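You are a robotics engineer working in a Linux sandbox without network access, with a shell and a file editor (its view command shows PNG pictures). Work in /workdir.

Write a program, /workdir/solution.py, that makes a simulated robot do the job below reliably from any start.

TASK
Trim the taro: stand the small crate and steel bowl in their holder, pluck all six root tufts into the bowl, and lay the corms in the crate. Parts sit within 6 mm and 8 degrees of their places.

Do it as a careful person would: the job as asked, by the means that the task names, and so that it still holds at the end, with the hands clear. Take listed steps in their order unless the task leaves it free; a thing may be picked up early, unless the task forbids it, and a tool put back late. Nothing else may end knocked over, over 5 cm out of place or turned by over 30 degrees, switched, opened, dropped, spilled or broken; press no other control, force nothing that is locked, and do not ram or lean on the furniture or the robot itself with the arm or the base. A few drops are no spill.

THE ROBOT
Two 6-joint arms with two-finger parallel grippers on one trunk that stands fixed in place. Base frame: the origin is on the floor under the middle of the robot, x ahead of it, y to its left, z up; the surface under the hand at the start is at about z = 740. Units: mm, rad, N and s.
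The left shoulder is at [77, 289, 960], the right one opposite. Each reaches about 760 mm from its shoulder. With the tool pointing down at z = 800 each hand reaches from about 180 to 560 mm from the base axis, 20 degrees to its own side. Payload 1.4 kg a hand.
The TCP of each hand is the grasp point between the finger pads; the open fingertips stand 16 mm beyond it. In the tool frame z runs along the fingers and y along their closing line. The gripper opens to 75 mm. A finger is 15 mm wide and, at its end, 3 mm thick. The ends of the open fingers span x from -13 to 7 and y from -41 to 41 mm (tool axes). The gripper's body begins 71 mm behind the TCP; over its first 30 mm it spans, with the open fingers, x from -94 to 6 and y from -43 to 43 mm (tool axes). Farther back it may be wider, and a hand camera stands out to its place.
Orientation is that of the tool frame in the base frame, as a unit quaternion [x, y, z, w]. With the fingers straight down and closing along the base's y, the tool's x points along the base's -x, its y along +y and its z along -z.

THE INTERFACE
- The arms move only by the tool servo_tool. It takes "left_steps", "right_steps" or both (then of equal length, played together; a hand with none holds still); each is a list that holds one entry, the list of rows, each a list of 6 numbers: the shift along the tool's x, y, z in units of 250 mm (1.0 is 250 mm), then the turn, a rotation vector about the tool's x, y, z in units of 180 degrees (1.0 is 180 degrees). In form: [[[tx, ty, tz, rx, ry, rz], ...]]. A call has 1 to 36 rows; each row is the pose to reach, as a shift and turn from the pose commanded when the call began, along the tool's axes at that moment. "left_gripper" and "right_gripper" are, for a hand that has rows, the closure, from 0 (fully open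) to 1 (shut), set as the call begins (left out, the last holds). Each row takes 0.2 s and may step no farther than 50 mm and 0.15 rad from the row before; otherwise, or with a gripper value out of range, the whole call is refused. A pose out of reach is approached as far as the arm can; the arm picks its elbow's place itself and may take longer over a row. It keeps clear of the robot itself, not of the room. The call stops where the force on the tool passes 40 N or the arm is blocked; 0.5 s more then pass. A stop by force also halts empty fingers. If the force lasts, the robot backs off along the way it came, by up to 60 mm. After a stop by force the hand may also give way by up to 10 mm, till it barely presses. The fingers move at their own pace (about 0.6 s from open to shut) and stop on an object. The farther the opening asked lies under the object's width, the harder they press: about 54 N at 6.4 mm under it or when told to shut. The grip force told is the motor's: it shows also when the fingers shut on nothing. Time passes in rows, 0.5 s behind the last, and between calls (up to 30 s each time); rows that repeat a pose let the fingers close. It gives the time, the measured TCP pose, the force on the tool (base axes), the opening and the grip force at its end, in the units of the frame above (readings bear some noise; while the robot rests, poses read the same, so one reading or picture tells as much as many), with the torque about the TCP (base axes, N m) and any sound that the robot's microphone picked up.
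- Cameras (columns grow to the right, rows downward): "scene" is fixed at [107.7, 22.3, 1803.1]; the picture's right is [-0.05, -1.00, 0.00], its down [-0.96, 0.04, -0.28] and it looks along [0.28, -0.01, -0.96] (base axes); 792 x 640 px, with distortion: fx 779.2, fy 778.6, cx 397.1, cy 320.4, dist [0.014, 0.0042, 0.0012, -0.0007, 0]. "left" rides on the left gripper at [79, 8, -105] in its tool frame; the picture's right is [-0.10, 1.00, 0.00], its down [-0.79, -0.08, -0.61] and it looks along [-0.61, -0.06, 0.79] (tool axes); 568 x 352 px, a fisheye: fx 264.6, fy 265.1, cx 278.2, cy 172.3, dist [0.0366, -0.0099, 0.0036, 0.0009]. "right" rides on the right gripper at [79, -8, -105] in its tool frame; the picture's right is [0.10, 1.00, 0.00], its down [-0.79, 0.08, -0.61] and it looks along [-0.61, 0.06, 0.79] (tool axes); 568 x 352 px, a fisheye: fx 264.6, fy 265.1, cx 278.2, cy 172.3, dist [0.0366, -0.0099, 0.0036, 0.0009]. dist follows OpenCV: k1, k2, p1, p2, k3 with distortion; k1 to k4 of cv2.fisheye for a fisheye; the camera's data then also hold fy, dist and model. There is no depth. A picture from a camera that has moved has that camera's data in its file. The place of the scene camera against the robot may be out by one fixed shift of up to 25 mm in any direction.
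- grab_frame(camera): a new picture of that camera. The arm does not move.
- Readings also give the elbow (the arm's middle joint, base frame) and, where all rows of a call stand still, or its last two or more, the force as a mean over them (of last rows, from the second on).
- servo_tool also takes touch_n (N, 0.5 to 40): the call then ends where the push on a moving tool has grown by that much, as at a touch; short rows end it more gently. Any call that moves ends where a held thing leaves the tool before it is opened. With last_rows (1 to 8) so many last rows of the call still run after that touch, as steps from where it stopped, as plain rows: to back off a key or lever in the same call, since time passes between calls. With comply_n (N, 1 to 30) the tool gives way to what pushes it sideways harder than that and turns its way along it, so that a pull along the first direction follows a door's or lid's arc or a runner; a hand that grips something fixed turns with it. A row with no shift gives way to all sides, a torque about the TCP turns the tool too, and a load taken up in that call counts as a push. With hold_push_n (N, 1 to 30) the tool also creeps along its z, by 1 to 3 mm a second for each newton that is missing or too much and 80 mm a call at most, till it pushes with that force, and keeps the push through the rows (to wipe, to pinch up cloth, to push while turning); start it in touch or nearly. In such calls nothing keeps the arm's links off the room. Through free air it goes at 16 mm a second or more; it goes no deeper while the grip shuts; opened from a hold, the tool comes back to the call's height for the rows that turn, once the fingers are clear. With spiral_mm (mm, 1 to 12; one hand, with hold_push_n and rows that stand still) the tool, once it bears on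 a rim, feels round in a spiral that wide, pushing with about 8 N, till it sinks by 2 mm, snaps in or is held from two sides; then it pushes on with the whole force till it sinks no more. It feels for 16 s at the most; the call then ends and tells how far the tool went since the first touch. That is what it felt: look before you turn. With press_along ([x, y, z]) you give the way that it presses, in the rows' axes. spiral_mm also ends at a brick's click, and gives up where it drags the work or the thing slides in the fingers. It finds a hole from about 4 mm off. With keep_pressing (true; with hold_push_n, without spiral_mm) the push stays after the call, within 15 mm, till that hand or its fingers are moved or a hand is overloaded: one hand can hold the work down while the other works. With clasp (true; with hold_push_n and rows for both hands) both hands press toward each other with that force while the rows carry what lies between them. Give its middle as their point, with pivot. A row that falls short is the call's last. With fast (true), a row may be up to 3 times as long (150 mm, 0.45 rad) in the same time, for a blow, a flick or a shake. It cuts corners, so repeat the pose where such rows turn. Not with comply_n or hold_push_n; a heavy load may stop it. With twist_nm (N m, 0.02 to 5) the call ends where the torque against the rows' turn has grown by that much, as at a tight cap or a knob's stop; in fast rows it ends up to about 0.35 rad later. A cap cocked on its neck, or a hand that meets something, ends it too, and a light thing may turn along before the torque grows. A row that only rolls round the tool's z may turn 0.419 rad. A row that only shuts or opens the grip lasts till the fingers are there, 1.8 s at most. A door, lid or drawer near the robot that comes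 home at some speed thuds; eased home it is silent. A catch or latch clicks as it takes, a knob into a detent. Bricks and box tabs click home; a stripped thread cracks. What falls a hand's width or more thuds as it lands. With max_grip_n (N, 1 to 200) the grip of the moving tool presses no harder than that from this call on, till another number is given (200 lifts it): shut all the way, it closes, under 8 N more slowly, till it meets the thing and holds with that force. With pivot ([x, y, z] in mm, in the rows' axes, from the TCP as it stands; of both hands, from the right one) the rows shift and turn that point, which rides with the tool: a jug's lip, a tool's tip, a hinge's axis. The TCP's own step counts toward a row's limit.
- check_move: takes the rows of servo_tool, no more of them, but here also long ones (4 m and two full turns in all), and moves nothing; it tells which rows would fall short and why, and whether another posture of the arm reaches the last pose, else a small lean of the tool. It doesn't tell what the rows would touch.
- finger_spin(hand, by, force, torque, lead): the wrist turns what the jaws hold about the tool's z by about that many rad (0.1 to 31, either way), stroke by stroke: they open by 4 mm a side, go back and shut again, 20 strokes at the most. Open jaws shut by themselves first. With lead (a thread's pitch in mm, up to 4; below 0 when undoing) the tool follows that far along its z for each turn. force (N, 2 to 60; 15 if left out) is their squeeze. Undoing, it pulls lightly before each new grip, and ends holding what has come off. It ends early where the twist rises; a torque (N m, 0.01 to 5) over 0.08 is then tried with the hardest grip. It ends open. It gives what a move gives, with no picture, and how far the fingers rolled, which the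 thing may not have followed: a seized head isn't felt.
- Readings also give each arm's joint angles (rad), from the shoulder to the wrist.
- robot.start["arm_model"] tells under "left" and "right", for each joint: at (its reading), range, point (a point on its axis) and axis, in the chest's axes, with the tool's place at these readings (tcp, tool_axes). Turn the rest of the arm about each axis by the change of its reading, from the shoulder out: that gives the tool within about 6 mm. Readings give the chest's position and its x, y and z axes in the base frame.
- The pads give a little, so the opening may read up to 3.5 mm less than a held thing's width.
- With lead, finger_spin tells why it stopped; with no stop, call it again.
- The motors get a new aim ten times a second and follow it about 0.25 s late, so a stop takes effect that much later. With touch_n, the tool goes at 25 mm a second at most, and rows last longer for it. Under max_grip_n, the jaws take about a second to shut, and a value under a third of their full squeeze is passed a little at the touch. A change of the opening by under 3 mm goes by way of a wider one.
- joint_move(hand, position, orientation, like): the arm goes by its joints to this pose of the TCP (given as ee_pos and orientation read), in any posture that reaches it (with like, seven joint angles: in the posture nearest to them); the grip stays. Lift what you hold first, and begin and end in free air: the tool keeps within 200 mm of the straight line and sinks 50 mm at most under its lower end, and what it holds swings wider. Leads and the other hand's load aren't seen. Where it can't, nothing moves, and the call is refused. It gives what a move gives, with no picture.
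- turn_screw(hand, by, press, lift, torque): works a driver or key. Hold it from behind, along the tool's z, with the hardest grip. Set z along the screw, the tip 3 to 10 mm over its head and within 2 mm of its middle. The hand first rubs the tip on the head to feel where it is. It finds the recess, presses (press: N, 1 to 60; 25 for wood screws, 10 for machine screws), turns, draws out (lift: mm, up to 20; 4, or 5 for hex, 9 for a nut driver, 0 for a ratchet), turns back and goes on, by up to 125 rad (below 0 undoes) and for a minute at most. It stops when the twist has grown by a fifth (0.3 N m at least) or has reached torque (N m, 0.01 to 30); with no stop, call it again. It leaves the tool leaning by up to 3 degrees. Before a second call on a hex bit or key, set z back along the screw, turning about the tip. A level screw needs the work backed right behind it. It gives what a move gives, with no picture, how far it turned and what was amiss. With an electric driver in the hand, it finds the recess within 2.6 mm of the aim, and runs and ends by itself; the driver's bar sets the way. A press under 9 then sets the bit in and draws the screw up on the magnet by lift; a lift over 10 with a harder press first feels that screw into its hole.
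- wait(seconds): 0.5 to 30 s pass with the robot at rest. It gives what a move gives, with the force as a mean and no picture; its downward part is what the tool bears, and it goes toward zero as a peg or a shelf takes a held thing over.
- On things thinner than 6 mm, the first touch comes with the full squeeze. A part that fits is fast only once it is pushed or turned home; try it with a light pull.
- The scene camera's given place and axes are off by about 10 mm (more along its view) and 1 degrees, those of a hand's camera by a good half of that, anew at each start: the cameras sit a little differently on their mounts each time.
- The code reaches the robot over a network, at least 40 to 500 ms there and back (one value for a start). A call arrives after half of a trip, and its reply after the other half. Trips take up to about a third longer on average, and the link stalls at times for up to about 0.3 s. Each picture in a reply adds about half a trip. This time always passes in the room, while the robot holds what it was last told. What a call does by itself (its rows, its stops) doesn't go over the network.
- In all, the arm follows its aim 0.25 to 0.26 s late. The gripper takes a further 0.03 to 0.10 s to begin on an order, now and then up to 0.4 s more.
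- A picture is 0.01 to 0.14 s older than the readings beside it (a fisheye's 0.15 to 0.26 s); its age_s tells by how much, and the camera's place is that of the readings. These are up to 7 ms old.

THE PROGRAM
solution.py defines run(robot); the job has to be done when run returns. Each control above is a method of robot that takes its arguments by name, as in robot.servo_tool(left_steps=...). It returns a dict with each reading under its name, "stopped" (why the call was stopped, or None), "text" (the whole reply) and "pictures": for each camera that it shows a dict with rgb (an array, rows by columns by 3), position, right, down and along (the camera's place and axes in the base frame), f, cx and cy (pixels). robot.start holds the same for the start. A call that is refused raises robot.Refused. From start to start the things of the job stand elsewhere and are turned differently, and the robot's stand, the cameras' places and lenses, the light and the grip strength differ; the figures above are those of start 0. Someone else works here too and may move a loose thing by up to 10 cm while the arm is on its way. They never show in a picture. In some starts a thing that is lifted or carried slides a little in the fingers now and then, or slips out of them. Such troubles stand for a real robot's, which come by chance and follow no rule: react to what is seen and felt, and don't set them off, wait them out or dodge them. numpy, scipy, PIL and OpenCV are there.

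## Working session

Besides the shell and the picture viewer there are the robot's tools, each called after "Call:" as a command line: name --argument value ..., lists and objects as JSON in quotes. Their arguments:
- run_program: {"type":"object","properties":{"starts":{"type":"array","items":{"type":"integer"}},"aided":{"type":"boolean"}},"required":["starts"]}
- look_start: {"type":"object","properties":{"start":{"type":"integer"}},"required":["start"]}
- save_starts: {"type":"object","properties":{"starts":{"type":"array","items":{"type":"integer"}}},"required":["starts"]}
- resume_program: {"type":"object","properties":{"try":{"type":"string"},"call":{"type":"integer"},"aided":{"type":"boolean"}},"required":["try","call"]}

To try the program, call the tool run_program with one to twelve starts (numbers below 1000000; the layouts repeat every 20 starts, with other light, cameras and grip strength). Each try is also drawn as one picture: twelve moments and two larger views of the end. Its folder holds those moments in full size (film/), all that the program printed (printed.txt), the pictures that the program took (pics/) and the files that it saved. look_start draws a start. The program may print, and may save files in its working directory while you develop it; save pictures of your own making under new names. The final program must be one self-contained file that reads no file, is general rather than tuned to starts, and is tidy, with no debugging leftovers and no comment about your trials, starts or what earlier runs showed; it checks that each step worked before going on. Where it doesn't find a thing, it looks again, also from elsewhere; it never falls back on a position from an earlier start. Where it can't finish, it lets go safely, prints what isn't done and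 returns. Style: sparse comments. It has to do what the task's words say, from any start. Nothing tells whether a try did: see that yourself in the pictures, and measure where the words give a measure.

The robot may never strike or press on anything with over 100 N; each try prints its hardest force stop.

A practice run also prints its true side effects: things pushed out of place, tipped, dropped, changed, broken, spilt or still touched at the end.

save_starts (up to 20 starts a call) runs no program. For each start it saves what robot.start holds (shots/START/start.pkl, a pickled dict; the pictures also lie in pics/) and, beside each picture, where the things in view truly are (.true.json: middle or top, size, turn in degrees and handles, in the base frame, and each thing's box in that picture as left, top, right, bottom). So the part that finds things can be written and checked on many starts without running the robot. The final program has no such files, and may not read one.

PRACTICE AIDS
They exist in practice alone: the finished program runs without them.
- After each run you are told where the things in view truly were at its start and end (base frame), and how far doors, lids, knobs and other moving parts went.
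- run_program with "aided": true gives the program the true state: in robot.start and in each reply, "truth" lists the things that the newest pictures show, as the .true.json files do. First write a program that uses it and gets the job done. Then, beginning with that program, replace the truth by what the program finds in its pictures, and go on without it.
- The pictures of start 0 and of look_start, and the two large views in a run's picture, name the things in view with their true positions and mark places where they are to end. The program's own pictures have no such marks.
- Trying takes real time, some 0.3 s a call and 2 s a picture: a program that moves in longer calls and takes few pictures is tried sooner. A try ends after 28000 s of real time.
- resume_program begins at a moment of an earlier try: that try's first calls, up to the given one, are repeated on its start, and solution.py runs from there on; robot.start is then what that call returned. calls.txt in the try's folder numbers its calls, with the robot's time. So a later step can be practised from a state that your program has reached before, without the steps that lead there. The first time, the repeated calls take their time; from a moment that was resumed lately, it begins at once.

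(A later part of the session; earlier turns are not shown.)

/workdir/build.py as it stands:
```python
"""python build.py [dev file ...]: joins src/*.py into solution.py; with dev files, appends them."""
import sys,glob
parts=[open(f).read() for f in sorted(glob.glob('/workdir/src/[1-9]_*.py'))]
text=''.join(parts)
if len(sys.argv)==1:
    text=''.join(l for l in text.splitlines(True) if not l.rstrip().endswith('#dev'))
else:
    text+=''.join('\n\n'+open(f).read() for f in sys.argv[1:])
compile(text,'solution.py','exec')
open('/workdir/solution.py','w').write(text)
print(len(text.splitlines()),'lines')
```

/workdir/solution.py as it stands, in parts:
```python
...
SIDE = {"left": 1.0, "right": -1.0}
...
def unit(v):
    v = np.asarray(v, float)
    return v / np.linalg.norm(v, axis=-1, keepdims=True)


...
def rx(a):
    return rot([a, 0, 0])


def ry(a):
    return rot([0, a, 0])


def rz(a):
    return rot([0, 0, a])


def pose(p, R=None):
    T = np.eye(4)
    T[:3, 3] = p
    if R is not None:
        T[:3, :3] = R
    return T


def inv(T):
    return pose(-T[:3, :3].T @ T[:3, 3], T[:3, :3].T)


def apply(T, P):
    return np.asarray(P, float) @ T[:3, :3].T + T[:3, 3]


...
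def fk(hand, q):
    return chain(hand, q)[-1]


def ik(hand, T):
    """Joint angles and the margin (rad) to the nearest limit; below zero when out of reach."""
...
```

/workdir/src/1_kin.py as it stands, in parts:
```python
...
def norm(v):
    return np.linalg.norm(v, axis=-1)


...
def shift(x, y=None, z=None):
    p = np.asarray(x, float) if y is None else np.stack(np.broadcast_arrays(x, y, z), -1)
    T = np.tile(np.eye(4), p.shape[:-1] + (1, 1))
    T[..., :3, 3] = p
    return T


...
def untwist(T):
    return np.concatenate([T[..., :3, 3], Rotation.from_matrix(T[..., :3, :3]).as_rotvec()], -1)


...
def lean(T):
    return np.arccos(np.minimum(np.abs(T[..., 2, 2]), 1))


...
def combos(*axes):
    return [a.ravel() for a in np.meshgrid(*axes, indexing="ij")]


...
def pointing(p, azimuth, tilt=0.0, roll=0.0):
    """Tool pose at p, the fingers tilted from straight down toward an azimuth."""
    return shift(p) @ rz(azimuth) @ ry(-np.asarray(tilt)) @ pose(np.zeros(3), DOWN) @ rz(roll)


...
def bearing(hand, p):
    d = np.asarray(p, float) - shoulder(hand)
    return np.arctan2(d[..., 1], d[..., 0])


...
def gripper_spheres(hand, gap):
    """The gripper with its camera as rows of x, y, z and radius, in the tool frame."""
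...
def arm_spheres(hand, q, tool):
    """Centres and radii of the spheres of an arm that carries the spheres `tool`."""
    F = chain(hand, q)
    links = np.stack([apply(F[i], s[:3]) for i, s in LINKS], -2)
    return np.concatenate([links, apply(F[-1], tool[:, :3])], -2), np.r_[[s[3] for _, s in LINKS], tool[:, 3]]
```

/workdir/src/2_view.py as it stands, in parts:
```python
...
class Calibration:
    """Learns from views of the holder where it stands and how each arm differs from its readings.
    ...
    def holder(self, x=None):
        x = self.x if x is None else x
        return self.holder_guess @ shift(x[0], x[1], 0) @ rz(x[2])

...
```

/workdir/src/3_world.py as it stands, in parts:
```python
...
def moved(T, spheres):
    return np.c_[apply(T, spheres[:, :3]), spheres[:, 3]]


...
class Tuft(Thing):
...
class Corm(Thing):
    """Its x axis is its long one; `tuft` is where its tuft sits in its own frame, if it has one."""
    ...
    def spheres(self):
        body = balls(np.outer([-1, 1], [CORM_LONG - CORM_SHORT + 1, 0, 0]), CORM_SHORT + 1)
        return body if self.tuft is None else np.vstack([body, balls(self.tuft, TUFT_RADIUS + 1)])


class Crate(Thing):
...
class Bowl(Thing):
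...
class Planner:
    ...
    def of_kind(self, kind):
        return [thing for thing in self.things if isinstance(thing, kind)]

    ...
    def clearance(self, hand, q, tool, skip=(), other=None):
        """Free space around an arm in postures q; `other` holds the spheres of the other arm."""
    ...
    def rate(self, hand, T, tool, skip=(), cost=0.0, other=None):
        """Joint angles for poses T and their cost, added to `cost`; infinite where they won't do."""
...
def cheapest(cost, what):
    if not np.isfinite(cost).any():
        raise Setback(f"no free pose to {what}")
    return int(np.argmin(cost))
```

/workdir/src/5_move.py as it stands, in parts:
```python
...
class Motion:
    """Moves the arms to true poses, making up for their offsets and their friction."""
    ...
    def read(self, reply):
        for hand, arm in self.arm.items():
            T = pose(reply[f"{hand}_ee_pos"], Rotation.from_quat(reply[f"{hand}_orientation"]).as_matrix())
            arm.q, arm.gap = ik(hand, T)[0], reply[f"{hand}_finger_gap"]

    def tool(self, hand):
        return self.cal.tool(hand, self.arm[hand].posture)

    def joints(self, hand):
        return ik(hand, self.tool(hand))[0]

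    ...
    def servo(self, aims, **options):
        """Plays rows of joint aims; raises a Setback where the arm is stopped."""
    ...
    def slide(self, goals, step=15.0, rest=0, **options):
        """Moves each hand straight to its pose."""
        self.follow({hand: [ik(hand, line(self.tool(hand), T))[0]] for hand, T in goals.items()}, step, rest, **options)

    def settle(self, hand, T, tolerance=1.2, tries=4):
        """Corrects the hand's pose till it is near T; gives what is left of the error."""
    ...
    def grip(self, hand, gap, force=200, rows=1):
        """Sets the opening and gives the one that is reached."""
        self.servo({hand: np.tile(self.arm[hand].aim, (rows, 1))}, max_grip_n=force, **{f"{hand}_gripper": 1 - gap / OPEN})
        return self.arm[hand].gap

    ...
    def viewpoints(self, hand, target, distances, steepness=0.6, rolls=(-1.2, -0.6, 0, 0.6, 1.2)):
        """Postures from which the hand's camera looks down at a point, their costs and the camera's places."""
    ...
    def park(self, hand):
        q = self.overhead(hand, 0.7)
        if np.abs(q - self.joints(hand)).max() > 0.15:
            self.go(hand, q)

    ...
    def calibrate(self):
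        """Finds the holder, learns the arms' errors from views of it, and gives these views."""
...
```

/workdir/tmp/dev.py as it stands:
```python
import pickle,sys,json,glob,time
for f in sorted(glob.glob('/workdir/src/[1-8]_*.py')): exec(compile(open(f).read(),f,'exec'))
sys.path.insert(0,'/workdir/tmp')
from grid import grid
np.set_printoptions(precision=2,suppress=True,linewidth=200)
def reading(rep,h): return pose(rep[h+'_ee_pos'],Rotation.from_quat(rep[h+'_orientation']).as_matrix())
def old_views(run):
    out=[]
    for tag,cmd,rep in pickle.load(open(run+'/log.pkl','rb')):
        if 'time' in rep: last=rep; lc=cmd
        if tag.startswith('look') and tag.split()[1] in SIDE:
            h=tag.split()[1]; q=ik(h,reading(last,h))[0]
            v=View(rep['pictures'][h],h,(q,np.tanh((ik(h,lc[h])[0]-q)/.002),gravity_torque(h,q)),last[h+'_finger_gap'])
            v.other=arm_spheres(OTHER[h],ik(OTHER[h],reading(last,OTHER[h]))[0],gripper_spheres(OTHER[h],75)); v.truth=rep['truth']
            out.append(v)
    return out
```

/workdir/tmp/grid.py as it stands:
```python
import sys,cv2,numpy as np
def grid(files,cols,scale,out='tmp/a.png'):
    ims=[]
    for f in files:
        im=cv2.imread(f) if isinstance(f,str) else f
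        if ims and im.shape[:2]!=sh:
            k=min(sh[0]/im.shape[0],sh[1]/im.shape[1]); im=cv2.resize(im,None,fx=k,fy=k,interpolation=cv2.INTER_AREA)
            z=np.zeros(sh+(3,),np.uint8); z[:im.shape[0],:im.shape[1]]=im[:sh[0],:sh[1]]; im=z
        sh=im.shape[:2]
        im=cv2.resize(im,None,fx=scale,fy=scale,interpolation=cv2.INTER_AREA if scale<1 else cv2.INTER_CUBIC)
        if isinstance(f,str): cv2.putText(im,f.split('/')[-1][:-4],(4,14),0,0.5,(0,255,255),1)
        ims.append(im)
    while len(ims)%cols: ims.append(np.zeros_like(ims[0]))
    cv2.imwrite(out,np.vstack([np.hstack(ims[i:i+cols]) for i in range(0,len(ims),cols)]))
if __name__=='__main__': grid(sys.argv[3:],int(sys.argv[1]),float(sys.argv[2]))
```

```bash
cd /workdir; mkdir -p dev; cat > dev/log.py <<'EOF'
import pickle, time, traceback
np.set_printoptions(precision=2,suppress=True,linewidth=200)
LOG=[]; VIEWS=[]; TXT=open('dev.txt','w'); NOW=[0.0,0]; TRUTH={}
def note(*a):
    print('[%d %.0fs]'%(NOW[1],NOW[0]),*a,file=TXT); TXT.flush()
class Proxy:
    def __init__(s,robot):
        s._r=robot; s.start=robot.start; s.Refused=robot.Refused; s.last=robot.start
    def __getattr__(s,name):
        f=getattr(s._r,name)
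        def call(**kw):
            rep=f(**kw); NOW[1]+=1
            if 'time' in rep: NOW[0]=rep['time']; s.last=rep
            if rep.get('truth'): TRUTH['now']=rep['truth']
            LOG.append((name,kw,{k:v for k,v in rep.items() if k not in('pictures','text')}))
            if rep.get('stopped') or any('out of reach' in k for k in rep): note('STOP',rep['text'][:300])
            for k in rep:
                if 'sound' in k or 'hear' in k: note('SOUND',k,rep[k])
            return rep
        return call
_snap=Motion.snap
def snap(self,hand):
    v=_snap(self,hand); v.call=NOW[1]; v.truth=LOG[-1][2].get('truth'); v.tool=self.tool(hand); VIEWS.append(v); return v
Motion.snap=snap
def dump(job):
    keep=('hand','posture','gap','f','c','k','T','beside','call','truth','tool')
    pickle.dump({'log':LOG,'start':{k:v for k,v in job.robot.start.items() if k!='pictures'},'cal':{k:v for k,v in vars(job.cal).items()},
      'views':[dict({k:getattr(v,k) for k in keep},clear=np.packbits(v.clear>.5)) for v in VIEWS]},open('log.pkl','wb'))
EOF
cat > dev/exp3.py <<'EOF'
def run(robot):
    job=Motion(Proxy(robot))
    try: exp(job)
    except Exception: note(traceback.format_exc()); print(traceback.format_exc()[-600:])
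    finally: dump(job)
def exp(j):
    R=j.robot; t0=R.start['truth']
    c=[t['centre'] for t in t0 if t['name']=='taro corm' and t['size'][0]==65][0]
    V=j.calibrate(); cal=j.cal; plan=j.plan
    W=cal.holder()@inv(shift(c[0]+170,c[1]-42,740))
    note('gauge',untwist(W),cal.table_edge,[round(((s['J']@cal.x+s['r'])**2).sum()) for s in cal.sightings],plan.offset)
    plan.of_kind(Card)[0].T=cal.holder()@shift(100,0,0); plan.of_kind(Card)[0].width=500
    def mk(t,tuft):
        p=apply(W,t['centre']); u=apply(W,tuft['centre'])-p; z=unit(u); x=(W@rz(np.radians(t['yaw'])))[:3,0]; y=unit(np.cross(z,x))
        return Corm(pose(p,np.column_stack([np.cross(y,z),y,z])),UP*norm(u))
    for a,b in zip(t0,t0[1:]):
        if a['name']=='taro corm' and b['name']=='root tuft': k=mk(a,b); k.size=a['size']; plan.things.append(k)
    for t in t0:
        T=W@shift(*t['centre'][:2],740)@rz(np.radians(t['yaw'])+np.pi/2)
        if t['name']=='small crate': plan.things.append(Crate(T))
        if t['name']=='steel bowl': plan.things.append(Bowl(T))
    def st(tag):
        r=R.last; note(tag,*[(h[0],r[h+'_finger_gap'],r[h+'_finger_force'],r[h+'_ft_force'],j.tool(h)[:3,3],fk(h,j.arm[h].aim)[:3,3]-fk(h,j.arm[h].q)[:3,3]) for h in SIDE])
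    def tr(*names): note([(t['name'][:6],t['centre'],t['yaw'],t['tilt']) for t in TRUTH['now'] if t['name'] in names])
    right,left=j.arm['right'],j.arm['left']
    for n,corm in enumerate(sorted(plan.of_kind(Corm),key=lambda c:abs(c.at[1]+150))[:3]):
        tuft=apply(corm.T,corm.tuft)
        q,cost,eye=j.viewpoints('right',tuft,(200,240)); j.go('right',q[cheapest(cost+.3*norm(q-j.joints('right')),'look')],rest=2); j.snap('right')
        tt=TRUTH['now']
        for a,b in zip(tt,tt[1:]):
            if a['name']=='taro corm' and b['name']=='root tuft' and a['size']==corm.size: k=mk(a,b); corm.T,corm.tuft=k.T,k.tuft
        tuft=apply(corm.T,corm.tuft)
        sw,tilt,roll=combos(np.linspace(-1.5,1.5,7),np.linspace(-.3,.8,8),np.linspace(-2,2,13))
        G=pointing(tuft,bearing('right',tuft)+sw,tilt,roll)@shift(0,0,-7)
        cost=6*np.arccos(np.clip(-G[:,:3,2]@corm.T[:3,2],-1,1))**2+.5*np.abs(G[:,:3,1]@corm.T[:3,1])
        q,cost=plan.rate('right',G,right.spheres(50),[corm],cost); q,cost=plan.rate('right',G@shift(0,0,-45),right.spheres(50),[corm],cost)
        i=cheapest(cost,'grip'); G=G[i]; note('tuft grip',cost[i],np.degrees(lean(G)))
        j.go('right',q[i],50,rest=1); note('settle',j.settle('right',G@shift(0,0,-45))); j.snap('right'); tr('root tuft')
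        j.slide({'right':G}); note('slide err',untwist(inv(G)@j.tool('right')),'settle',j.settle('right',G)); st('at tuft'); j.snap('right')
        j.grip('right',0,[15,30,200][n]); st('shut')
        right.load,right.hold=corm,inv(j.tool('right'))@corm.T; plan.things.remove(corm)
        j.slide({'right':shift(0,0,60)@j.tool('right')}); st('lifted'); j.snap('right'); tr('root tuft','taro corm')
        a,b,flip=combos([-.5,0,.5],[-.3,0,.3],[0,np.pi]); grips=rx(a)@ry(b)@rz(flip)
        x,y,z,az,tilt,roll=combos([330,400,470],[-60,20],[860,900,950],[.6,1.,1.4],[.7,1.,1.3],np.linspace(-2,2,9))
        T=pointing(np.c_[x,y,z],az,tilt,roll)
        qr,cost=plan.rate('right',T,right.spheres(),cost=(z-850)/60); qr2,cost=plan.rate('right',T@shift(0,0,-50),right.spheres(),cost=cost)
        ok=np.argsort(cost)[:150]; ii,jj=combos(ok,np.arange(len(grips)))
        L=T[ii]@right.hold@grips[jj]; cost=cost[ii]+2*a[jj]**2+4*b[jj]**2
        ql,cost=plan.rate('left',L,left.spheres(75),cost=cost); ql,cost=plan.rate('left',L@shift(0,0,-55),left.spheres(75),cost=cost)
        for k in np.argsort(cost)[:40]:
            free=plan.clearance('left',ik('left',L[k:k+1])[0],left.spheres(75),other=arm_spheres('right',qr[ii[k]],gripper_spheres('right',20)))[0]
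            if free>6: break
        note('meet',cost[k],free,T[ii[k]][:3,3],az[ii[k]],tilt[ii[k]],roll[ii[k]],a[jj[k]],b[jj[k]],flip[jj[k]],qr[ii[k]],ql[k])
        j.go('right',qr[ii[k]],step=30); st('there'); j.snap('right'); tr('root tuft','taro corm')
        L=j.tool('right')@right.hold@grips[jj[k]]
        j.go('left',ik('left',L@shift(0,0,-55))[0],75,margin=15,rest=1); j.settle('left',L@shift(0,0,-55)); j.snap('left'); tr('root tuft','taro corm')
        note('model corm',apply(inv(W)@j.tool('right')@right.hold,[0,0,0]))
        j.slide({'left':L}); note('slide err',untwist(inv(L)@j.tool('left')),'settle',j.settle('left',L)); st('at corm'); j.snap('left'); j.snap('right')
        j.grip('left',0,[200,30,200][n]); st('left shut'); j.snap('right'); R.grab_frame(camera='scene'); tr('root tuft','taro corm')
        left.load,left.hold=Corm(corm.T),inv(j.tool('left'))@j.tool('right')@right.hold
        A=fk('right',right.aim); axis=-right.hold[:3,2]*-1
        for s in range(1,15):
            B=A@(shift(axis*6*s) if n!=1 else shift(axis*2*s)@rz(.1*s*-np.sign(untwist(inv(fk('right',right.aim*[1,1,1,1,1,0]))@A)[5]+1e-6)))
            j.servo({'right':ik('right',B)[0][None]}); st('pull %d'%s)
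            if norm(j.tool('right')[:3,3]-j.tool('left')[:3,3])>70: break
        j.snap('right'); j.snap('left'); tr('root tuft','taro corm')
        right.load,right.hold=Tuft(np.eye(4)),shift(0,0,7)
        j.slide({'left':j.tool('left')@shift(0,0,-30)})
        corm.tuft=None
        G=pointing(plan.of_kind(Holder)[0].at+[-50,130-70*n,28],bearing('left',plan.of_kind(Holder)[0].at),np.linspace(0,1,11)); q,cost=plan.rate('left',G,gripper_spheres('left',60),plan.of_kind(Holder),cost=np.linspace(0,5,11)); G=G[cheapest(cost,'park')]
        bowl=plan.of_kind(Bowl)[0]
        D=pointing(bowl.at+[0,0,100],bearing('right',bowl.at),np.linspace(0,1.3,14)); q,cost=plan.rate('right',D,right.spheres(),cost=np.linspace(0,5,14))
        j.go('right',q[cheapest(cost,'bowl')]); j.grip('right',50); right.load=None; j.snap('right'); tr('root tuft'); j.park('right')
        j.go('left',ik('left',shift(0,0,50)@G)[0]); j.slide({'left':G}); j.grip('left',75); left.load=None; corm.T=shift(G[:3,3]); plan.things.append(corm)
        j.slide({'left':G@shift(0,0,-60)},rest=1); j.snap('left'); note(apply(inv(W),G[:3,3])); tr('taro corm'); j.park('left')
    for hand,thing in (('left',plan.of_kind(Crate)[0]),('right',plan.of_kind(Bowl)[0])):
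        arm=j.arm[hand]
        if hand=='left':
            side,u,tilt,flip=combos(np.arange(4),[-.5,0,.5],np.linspace(-.9,.9,7),[0,np.pi]); half=np.where(side%2,CRATE[1],CRATE[0])/2; other=np.where(side%2,CRATE[0],CRATE[1])/2
            G=thing.T@rz(side*np.pi/2)@pointing(np.c_[half-3,u*other,np.full(len(u),CRATE[2]-14)],np.pi/2,tilt,flip); cost=2*u*u+tilt**2+half/40
        else:
            a,tilt,flip=combos(np.linspace(0,2*np.pi,24,endpoint=False),np.linspace(-.9,.9,7),[0,np.pi])
            G=thing.T@rz(a)@shift(BOWL_RIM,0,BOWL_HEIGHT)@ry(.31)@pointing([0,0,-12],np.pi/2,tilt,flip); cost=tilt**2
        q,cost=plan.rate(hand,G,arm.spheres(40),cost=cost); q,cost=plan.rate(hand,shift(0,0,45)@G,arm.spheres(40),cost=cost)
        i=cheapest(cost,'grip'); G=G[i]; note(hand,cost[i],tilt[i],np.degrees(lean(G)))
        j.go(hand,q[i],40,rest=1); j.settle(hand,shift(0,0,45)@G); j.snap(hand); tr('small crate','steel bowl')
        j.slide({hand:G}); j.settle(hand,G); j.snap(hand); j.grip(hand,0); st('shut'); j.snap(hand); tr('small crate','steel bowl')
        H=shift(0,0,40)@G; j.slide({hand:H},rest=1); st('lifted'); j.snap(hand); tr('small crate','steel bowl'); note('settle',j.settle(hand,H)); st('settled'); j.snap(hand); tr('small crate','steel bowl')
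        R.wait(seconds=5); j.snap(hand); tr('small crate','steel bowl')
        j.slide({hand:G}); st('down'); j.grip(hand,40); j.slide({hand:shift(0,0,45)@G},rest=1); j.snap(hand); tr('small crate','steel bowl'); j.park(hand)
EOF
python build.py dev/log.py dev/exp3.py
cat > dev/fake.py <<'EOF'
"""Offline smoke test: a robot that follows its aims exactly and shows black pictures."""
import pickle,numpy as np
from scipy.spatial.transform import Rotation as Ro
class Fake:
    class Refused(Exception): pass
    def __init__(s,n=0):
        s.start=pickle.load(open(f'/workdir/shots/{n}/start.pkl','rb')); s.T={}; s.gap={}; s.t=0
        for h in('left','right'):
            T=np.eye(4); T[:3,3]=s.start[h+'_ee_pos']; T[:3,:3]=Ro.from_quat(s.start[h+'_orientation']).as_matrix(); s.T[h]=T; s.gap[h]=75.
    def rep(s):
        r={'stopped':None,'text':'','time':s.t}
        for h,T in s.T.items(): r.update({h+'_ee_pos':T[:3,3].tolist(),h+'_orientation':Ro.from_matrix(T[:3,:3]).as_quat().tolist(),h+'_finger_gap':s.gap[h],h+'_finger_force':0,h+'_ft_force':[0,0,0]})
        return r
    def servo_tool(s,**kw):
        for h in s.T:
            if h+'_steps' in kw:
                rows=np.array(kw[h+'_steps'][0]); assert len(rows)<=36; last=np.eye(4)
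                for r in rows:
                    D=np.eye(4); D[:3,3]=r[:3]*250; D[:3,:3]=Ro.from_rotvec(r[3:]*np.pi).as_matrix(); E=np.linalg.inv(last)@D; last=D
                    assert np.linalg.norm(E[:3,3])<=50 and Ro.from_matrix(E[:3,:3]).magnitude()<=.15,(E,)
                s.T[h]=s.T[h]@D
                if h+'_gripper' in kw: s.gap[h]=75*(1-kw[h+'_gripper'])
        s.t+=.2*len(rows)+.7
        return s.rep()
    def wait(s,seconds): s.t+=seconds; return s.rep()
    def grab_frame(s,camera): return {'stopped':None,'text':'','pictures':{camera:s.start['pictures'][camera]},'truth':s.start.get('truth')}
EOF
cat > tmp/t.py <<'EOF'
import sys,os,json,glob; sys.path.insert(0,'/workdir/dev'); from fake import Fake
os.chdir('/workdir/tmp'); exec(open('../solution.py').read())
n=int(sys.argv[1]); r=Fake(n); r.start['truth']=json.load(open(glob.glob(f'/workdir/shots/{n}/pics/*scene*.true.json')[0]))['things']
c=[t['centre'] for t in r.start['truth'] if t['name']=='taro corm' and t['size'][0]==65][0]
def fh(s,v): s.holder_guess=shift(c[0]+170,c[1]-42,740); return True
Calibration.find_holder=fh; Calibration.locate=lambda *a:0; Calibration.fit_fingers=lambda *a:0; Calibration.find_table_edge=lambda *a:0
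t=time.time(); run(r); print(time.time()-t,r.t)
EOF
python tmp/t.py 0; grep -v pull tmp/dev.txt | cut -c1-200 | grep -E "meet|grip|gauge|Error|Setback|left [0-9]|right [0-9]"
```

```text
1099 lines
7.9700562953948975 328.9000000000003
[39 62s] gauge [0. 0. 0. 0. 0. 0.] None [] {'left': array([-0.  , -0.01, -0.01, -0.  ,  0.  , -0.  ]), 'right': array([ 0.  , -0.01, -0.01, -0.  ,  0.  , -0.  ])}
[41 65s] tuft grip 0.27334308784478506 18.825756125727054
[56 81s] meet inf 7.196882442605096 [470. -60. 860.] 1.0 1.0 -1.0 0.5 -0.3 3.141592653589793 [ 0.46  0.39  2.27 -0.45  1.12 -1.31] [ 0.26  1.6   0.24  2.09  0.12 -1.54]
[96 131s] tuft grip 0.0879175452988914 8.185111359011751
[111 147s] meet 1.9851919095619242 7.456557006694119 [400.  20. 860.] 1.4 1.3 0.0 -0.5 0.0 0.0 [ 0.5   0.53  2.27 -0.81  0.72 -0.32] [ 0.1   0.96  1.41  1.03  0.24 -0.32]
[158 203s] tuft grip 0.0809341013380824 0.8185111359011643
[173 218s] meet 2.0964196502319266 7.511107680020851 [400.  20. 860.] 1.4 1.3 0.0 0.5 0.0 3.141592653589793 [ 0.5   0.53  2.27 -0.81  0.72 -0.32] [ 0.11  1.02  1.32  1.18  0.22 -0.42]
[211 266s] left 2.839104466694573 -1.1102230246251565e-16 0.0
[239 297s] right 1.4023644704186338 -0.30000000000000004 24.522409156416934
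```

```bash
cd /workdir; cat > tmp/t2.py <<'EOF'
exec(open('/workdir/tmp/dev.py').read())
R=gripper_spheres('right',20); L=gripper_spheres('left',75)
for a in (-.9,-.5,0,.5,.9):
  row=[]
  for roll in np.linspace(0,np.pi,5):
    T=shift(0,0,40)@rz(roll)@ry(np.pi+a); P=moved(T,L); D=cdist(P[:,:3],R[:,:3])-P[:,3:]-R[:,3]; i,k=np.unravel_index(D.argmin(),D.shape); row.append(round(D.min(),1))
  print(a,row)
EOF
python tmp/t2.py
sed -i "s/if free>6: break/note('try',cost[k],free)\n            if free>3: break/" dev/exp3.py; python build.py dev/log.py dev/exp3.py; python tmp/t.py 0; grep -E "try|meet" tmp/dev.txt | head -20
```

```text
-0.9 [np.float64(26.1), np.float64(25.9), np.float64(29.5), np.float64(25.1), np.float64(27.2)]
-0.5 [np.float64(26.4), np.float64(24.6), np.float64(29.5), np.float64(24.3), np.float64(27.0)]
0 [np.float64(26.1), np.float64(24.9), np.float64(29.4), np.float64(24.9), np.float64(26.1)]
0.5 [np.float64(26.9), np.float64(24.3), np.float64(29.5), np.float64(24.6), np.float64(26.4)]
0.9 [np.float64(26.3), np.float64(25.0), np.float64(29.5), np.float64(25.3), np.float64(26.1)]
1100 lines
7.574443817138672 326.70000000000033
[56 81s] try 1.4213567458024614 4.306073543664427
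[56 81s] meet 1.4213567458024614 4.306073543664427 [400.  20. 860.] 1.4 1.3 0.0 0.5 0.0 3.141592653589793 [ 0.5   0.53  2.27 -0.81  0.72 -0.32] [ 0.12  1.03  1.22  1.29  0.36 -0.32]
[111 144s] try 1.9851919095619126 7.4565570066943145
[111 144s] meet 1.9851919095619126 7.4565570066943145 [400.  20. 860.] 1.4 1.3 0.0 -0.5 0.0 0.0 [ 0.5   0.53  2.27 -0.81  0.72 -0.32] [ 0.1   0.96  1.41  1.03  0.24 -0.32]
[173 216s] try 2.096419650231932 7.5111076800210945
[173 216s] meet 2.096419650231932 7.5111076800210945 [400.  20. 860.] 1.4 1.3 0.0 0.5 0.0 3.141592653589793 [ 0.5   0.53  2.27 -0.81  0.72 -0.32] [ 0.11  1.02  1.32  1.18  0.22 -0.42]
```

Call:
run_program --starts '[0,1,7,10]' --aided true

```text
start 0: the program ran to its end; ended at 338 s after 246 calls; force stops 0; side effects: none; picture: runs/005_start0/film.png
truly, at the start (base frame, mm): small crate middle [506.0, 299.0, 777.0], turned -102.0 degrees; steel bowl middle [521.0, -358.0, 771.0], turned 123.0 degrees; taro corm middle [332.0, 169.0, 761.0], turned -31.0 degrees; root tuft middle [337.0, 179.0, 796.0], turned -31.0 degrees; taro corm middle [327.0, 54.0, 760.0], turned 15.0 degrees; root tuft middle [329.0, 43.0, 791.0], turned 15.0 degrees; taro corm middle [350.0, -28.0, 759.0], turned 2.0 degrees; root tuft middle [349.0, -27.0, 793.0], turned 2.0 degrees; taro corm middle [349.0, -110.0, 758.0], turned 5.0 degrees; root tuft middle [343.0, -122.0, 786.0], turned 5.0 degrees; taro corm middle [305.0, -191.0, 760.0], turned -175.0 degrees; root tuft middle [308.0, -187.0, 794.0], turned -175.0 degrees; taro corm middle [340.0, -282.0, 759.0], turned 47.0 degrees; root tuft middle [329.0, -273.0, 789.0], turned 47.0 degrees
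truly, at the end (base frame, mm): small crate middle [502.0, 297.0, 777.0], turned -102.0 degrees; steel bowl middle [523.0, -355.0, 771.0], turned 127.0 degrees; taro corm middle [332.0, 169.0, 761.0], turned -31.0 degrees; root tuft middle [337.0, 179.0, 796.0], turned -31.0 degrees; taro corm middle [327.0, 54.0, 760.0], turned 15.0 degrees; root tuft middle [329.0, 43.0, 791.0], turned 15.0 degrees; taro corm middle [480.0, -78.0, 765.0], turned -38.0 degrees; root tuft middle [532.0, -385.0, 756.0], turned -169.0 degrees; taro corm middle [354.0, -119.0, 757.0], turned -3.0 degrees; root tuft middle [353.0, -144.0, 776.0], turned -3.0 degrees; taro corm middle [468.0, -6.0, 765.0], turned 140.0 degrees; root tuft middle [555.0, -375.0, 756.0], turned -26.0 degrees; taro corm middle [340.0, -282.0, 759.0], turned 47.0 degrees; root tuft middle [329.0, -273.0, 789.0], turned 47.0 degrees

start 1: the program ran to its end; ended at 396 s after 245 calls; force stops 0; side effects: none; picture: runs/005_start1/film.png
truly, at the start (base frame, mm): small crate middle [526.0, 324.0, 777.0], turned 93.0 degrees; steel bowl middle [644.0, -346.0, 771.0], turned -33.0 degrees; taro corm middle [404.0, 132.0, 761.0], turned -3.0 degrees; root tuft middle [403.0, 143.0, 796.0], turned -3.0 degrees; taro corm middle [377.0, 54.0, 760.0], turned 15.0 degrees; root tuft middle [379.0, 43.0, 791.0], turned 15.0 degrees; taro corm middle [400.0, -28.0, 759.0], turned 2.0 degrees; root tuft middle [399.0, -27.0, 793.0], turned 2.0 degrees; taro corm middle [403.0, -161.0, 758.0], turned -61.0 degrees; root tuft middle [389.0, -161.0, 786.0], turned -61.0 degrees; taro corm middle [388.0, -414.0, 760.0], turned 40.0 degrees; root tuft middle [388.0, -420.0, 794.0],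 turned 40.0 degrees; taro corm middle [431.0, -320.0, 759.0], turned -3.0 degrees; root tuft middle [432.0, -306.0, 789.0], turned -3.0 degrees
truly, at the end (base frame, mm): small crate middle [523.0, 324.0, 777.0], turned 93.0 degrees; steel bowl middle [643.0, -343.0, 771.0], turned -31.0 degrees; taro corm middle [404.0, 132.0, 761.0], turned -3.0 degrees; root tuft middle [403.0, 143.0, 796.0], turned -3.0 degrees; taro corm middle [377.0, 54.0, 760.0], turned 15.0 degrees; root tuft middle [379.0, 43.0, 791.0], turned 15.0 degrees; taro corm middle [509.0, 7.0, 763.0], turned 110.0 degrees; root tuft middle [662.0, -323.0, 756.0], turned -97.0 degrees; taro corm middle [520.0, 56.0, 764.0], turned -40.0 degrees; root tuft middle [677.0, -359.0, 756.0], turned -129.0 degrees; taro corm middle [388.0, -414.0, 760.0], turned 40.0 degrees; root tuft middle [388.0, -420.0, 794.0], turned 40.0 degrees; taro corm middle [531.0, -87.0, 764.0], turned 168.0 degrees; root tuft middle [640.0, -371.0, 756.0], turned 165.0 degrees

start 7: the program ran to its end; ended at 330 s after 244 calls; force stops 0; side effects: none; picture: runs/005_start7/film.png
truly, at the start (base frame, mm): small crate middle [522.0, 288.0, 777.0], turned -137.0 degrees; steel bowl middle [536.0, -518.0, 771.0], turned 172.0 degrees; taro corm middle [432.0, 96.0, 761.0], turned -24.0 degrees; root tuft middle [436.0, 107.0, 796.0], turned -24.0 degrees; taro corm middle [377.0, 4.0, 760.0], turned 15.0 degrees; root tuft middle [379.0, -7.0, 791.0], turned 15.0 degrees; taro corm middle [400.0, -78.0, 759.0], turned 2.0 degrees; root tuft middle [399.0, -77.0, 793.0], turned 2.0 degrees; taro corm middle [368.0, -163.0, 758.0], turned -25.0 degrees; root tuft middle [356.0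, -170.0, 786.0], turned -25.0 degrees; taro corm middle [593.0, -357.0, 760.0], turned -54.0 degrees; root tuft middle [587.0, -357.0, 794.0], turned -54.0 degrees; taro corm middle [484.0, -351.0, 759.0], turned 28.0 degrees; root tuft middle [477.0, -338.0, 789.0], turned 28.0 degrees
truly, at the end (base frame, mm): small crate middle [520.0, 288.0, 777.0], turned -137.0 degrees; steel bowl middle [538.0, -512.0, 771.0], turned 176.0 degrees; taro corm middle [432.0, 96.0, 761.0], turned -24.0 degrees; root tuft middle [436.0, 107.0, 796.0], turned -24.0 degrees; taro corm middle [541.0, -137.0, 766.0], turned -17.0 degrees; root tuft middle [537.0, -515.0, 756.0], turned -114.0 degrees; taro corm middle [545.0, -73.0, 763.0], turned 137.0 degrees; root tuft middle [548.0, -545.0, 756.0], turned 117.0 degrees; taro corm middle [520.0, -2.0, 763.0], turned -39.0 degrees; root tuft middle [573.0, -515.0, 755.0], turned -102.0 degrees; taro corm middle [593.0, -357.0, 760.0], turned -54.0 degrees; root tuft middle [587.0, -357.0, 794.0], turned -54.0 degrees; taro corm middle [484.0, -351.0, 759.0], turned 28.0 degrees; root tuft middle [477.0, -338.0, 789.0], turned 28.0 degrees

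start 10: the program ran to its end; ended at 329 s after 242 calls; force stops 0; side effects: none; picture: runs/005_start10/film.png
truly, at the start (base frame, mm): small crate middle [657.0, 372.0, 777.0], turned -84.0 degrees; steel bowl middle [627.0, -356.0, 771.0], turned -158.0 degrees; taro corm middle [519.0, 198.0, 761.0], turned -15.0 degrees; root tuft middle [520.0, 209.0, 796.0], turned -15.0 degrees; taro corm middle [427.0, 54.0, 760.0], turned 15.0 degrees; root tuft middle [429.0, 43.0, 791.0], turned 15.0 degrees; taro corm middle [450.0, -28.0, 759.0], turned 2.0 degrees; root tuft middle [449.0, -27.0, 793.0], turned 2.0 degrees; taro corm middle [491.0, -109.0, 758.0], turned -9.0 degrees; root tuft middle [482.0, -119.0, 786.0], turned -9.0 degrees; taro corm middle [437.0, -396.0, 760.0], turned 148.0 degrees; root tuft middle [442.0, -394.0, 794.0], turned 148.0 degrees; taro corm middle [435.0, -225.0, 759.0], turned 45.0 degrees; root tuft middle [424.0, -215.0, 789.0], turned 45.0 degrees
truly, at the end (base frame, mm): small crate middle [658.0, 372.0, 777.0], turned -84.0 degrees; steel bowl middle [626.0, -360.0, 771.0], turned -160.0 degrees; taro corm middle [519.0, 198.0, 761.0], turned -15.0 degrees; root tuft middle [520.0, 209.0, 796.0], turned -15.0 degrees; taro corm middle [427.0, 54.0, 760.0], turned 15.0 degrees; root tuft middle [429.0, 43.0, 791.0], turned 15.0 degrees; taro corm middle [588.0, -78.0, 763.0], turned 148.0 degrees; root tuft middle [628.0, -339.0, 756.0], turned -18.0 degrees; taro corm middle [562.0, 52.0, 764.0], turned 115.0 degrees; root tuft middle [660.0, -366.0, 756.0], turned -118.0 degrees; taro corm middle [437.0, -396.0, 760.0], turned 148.0 degrees; root tuft middle [442.0, -394.0, 794.0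], turned 148.0 degrees; taro corm middle [610.0, -11.0, 765.0], turned -35.0 degrees; root tuft middle [634.0, -372.0, 757.0], turned 83.0 degrees
```

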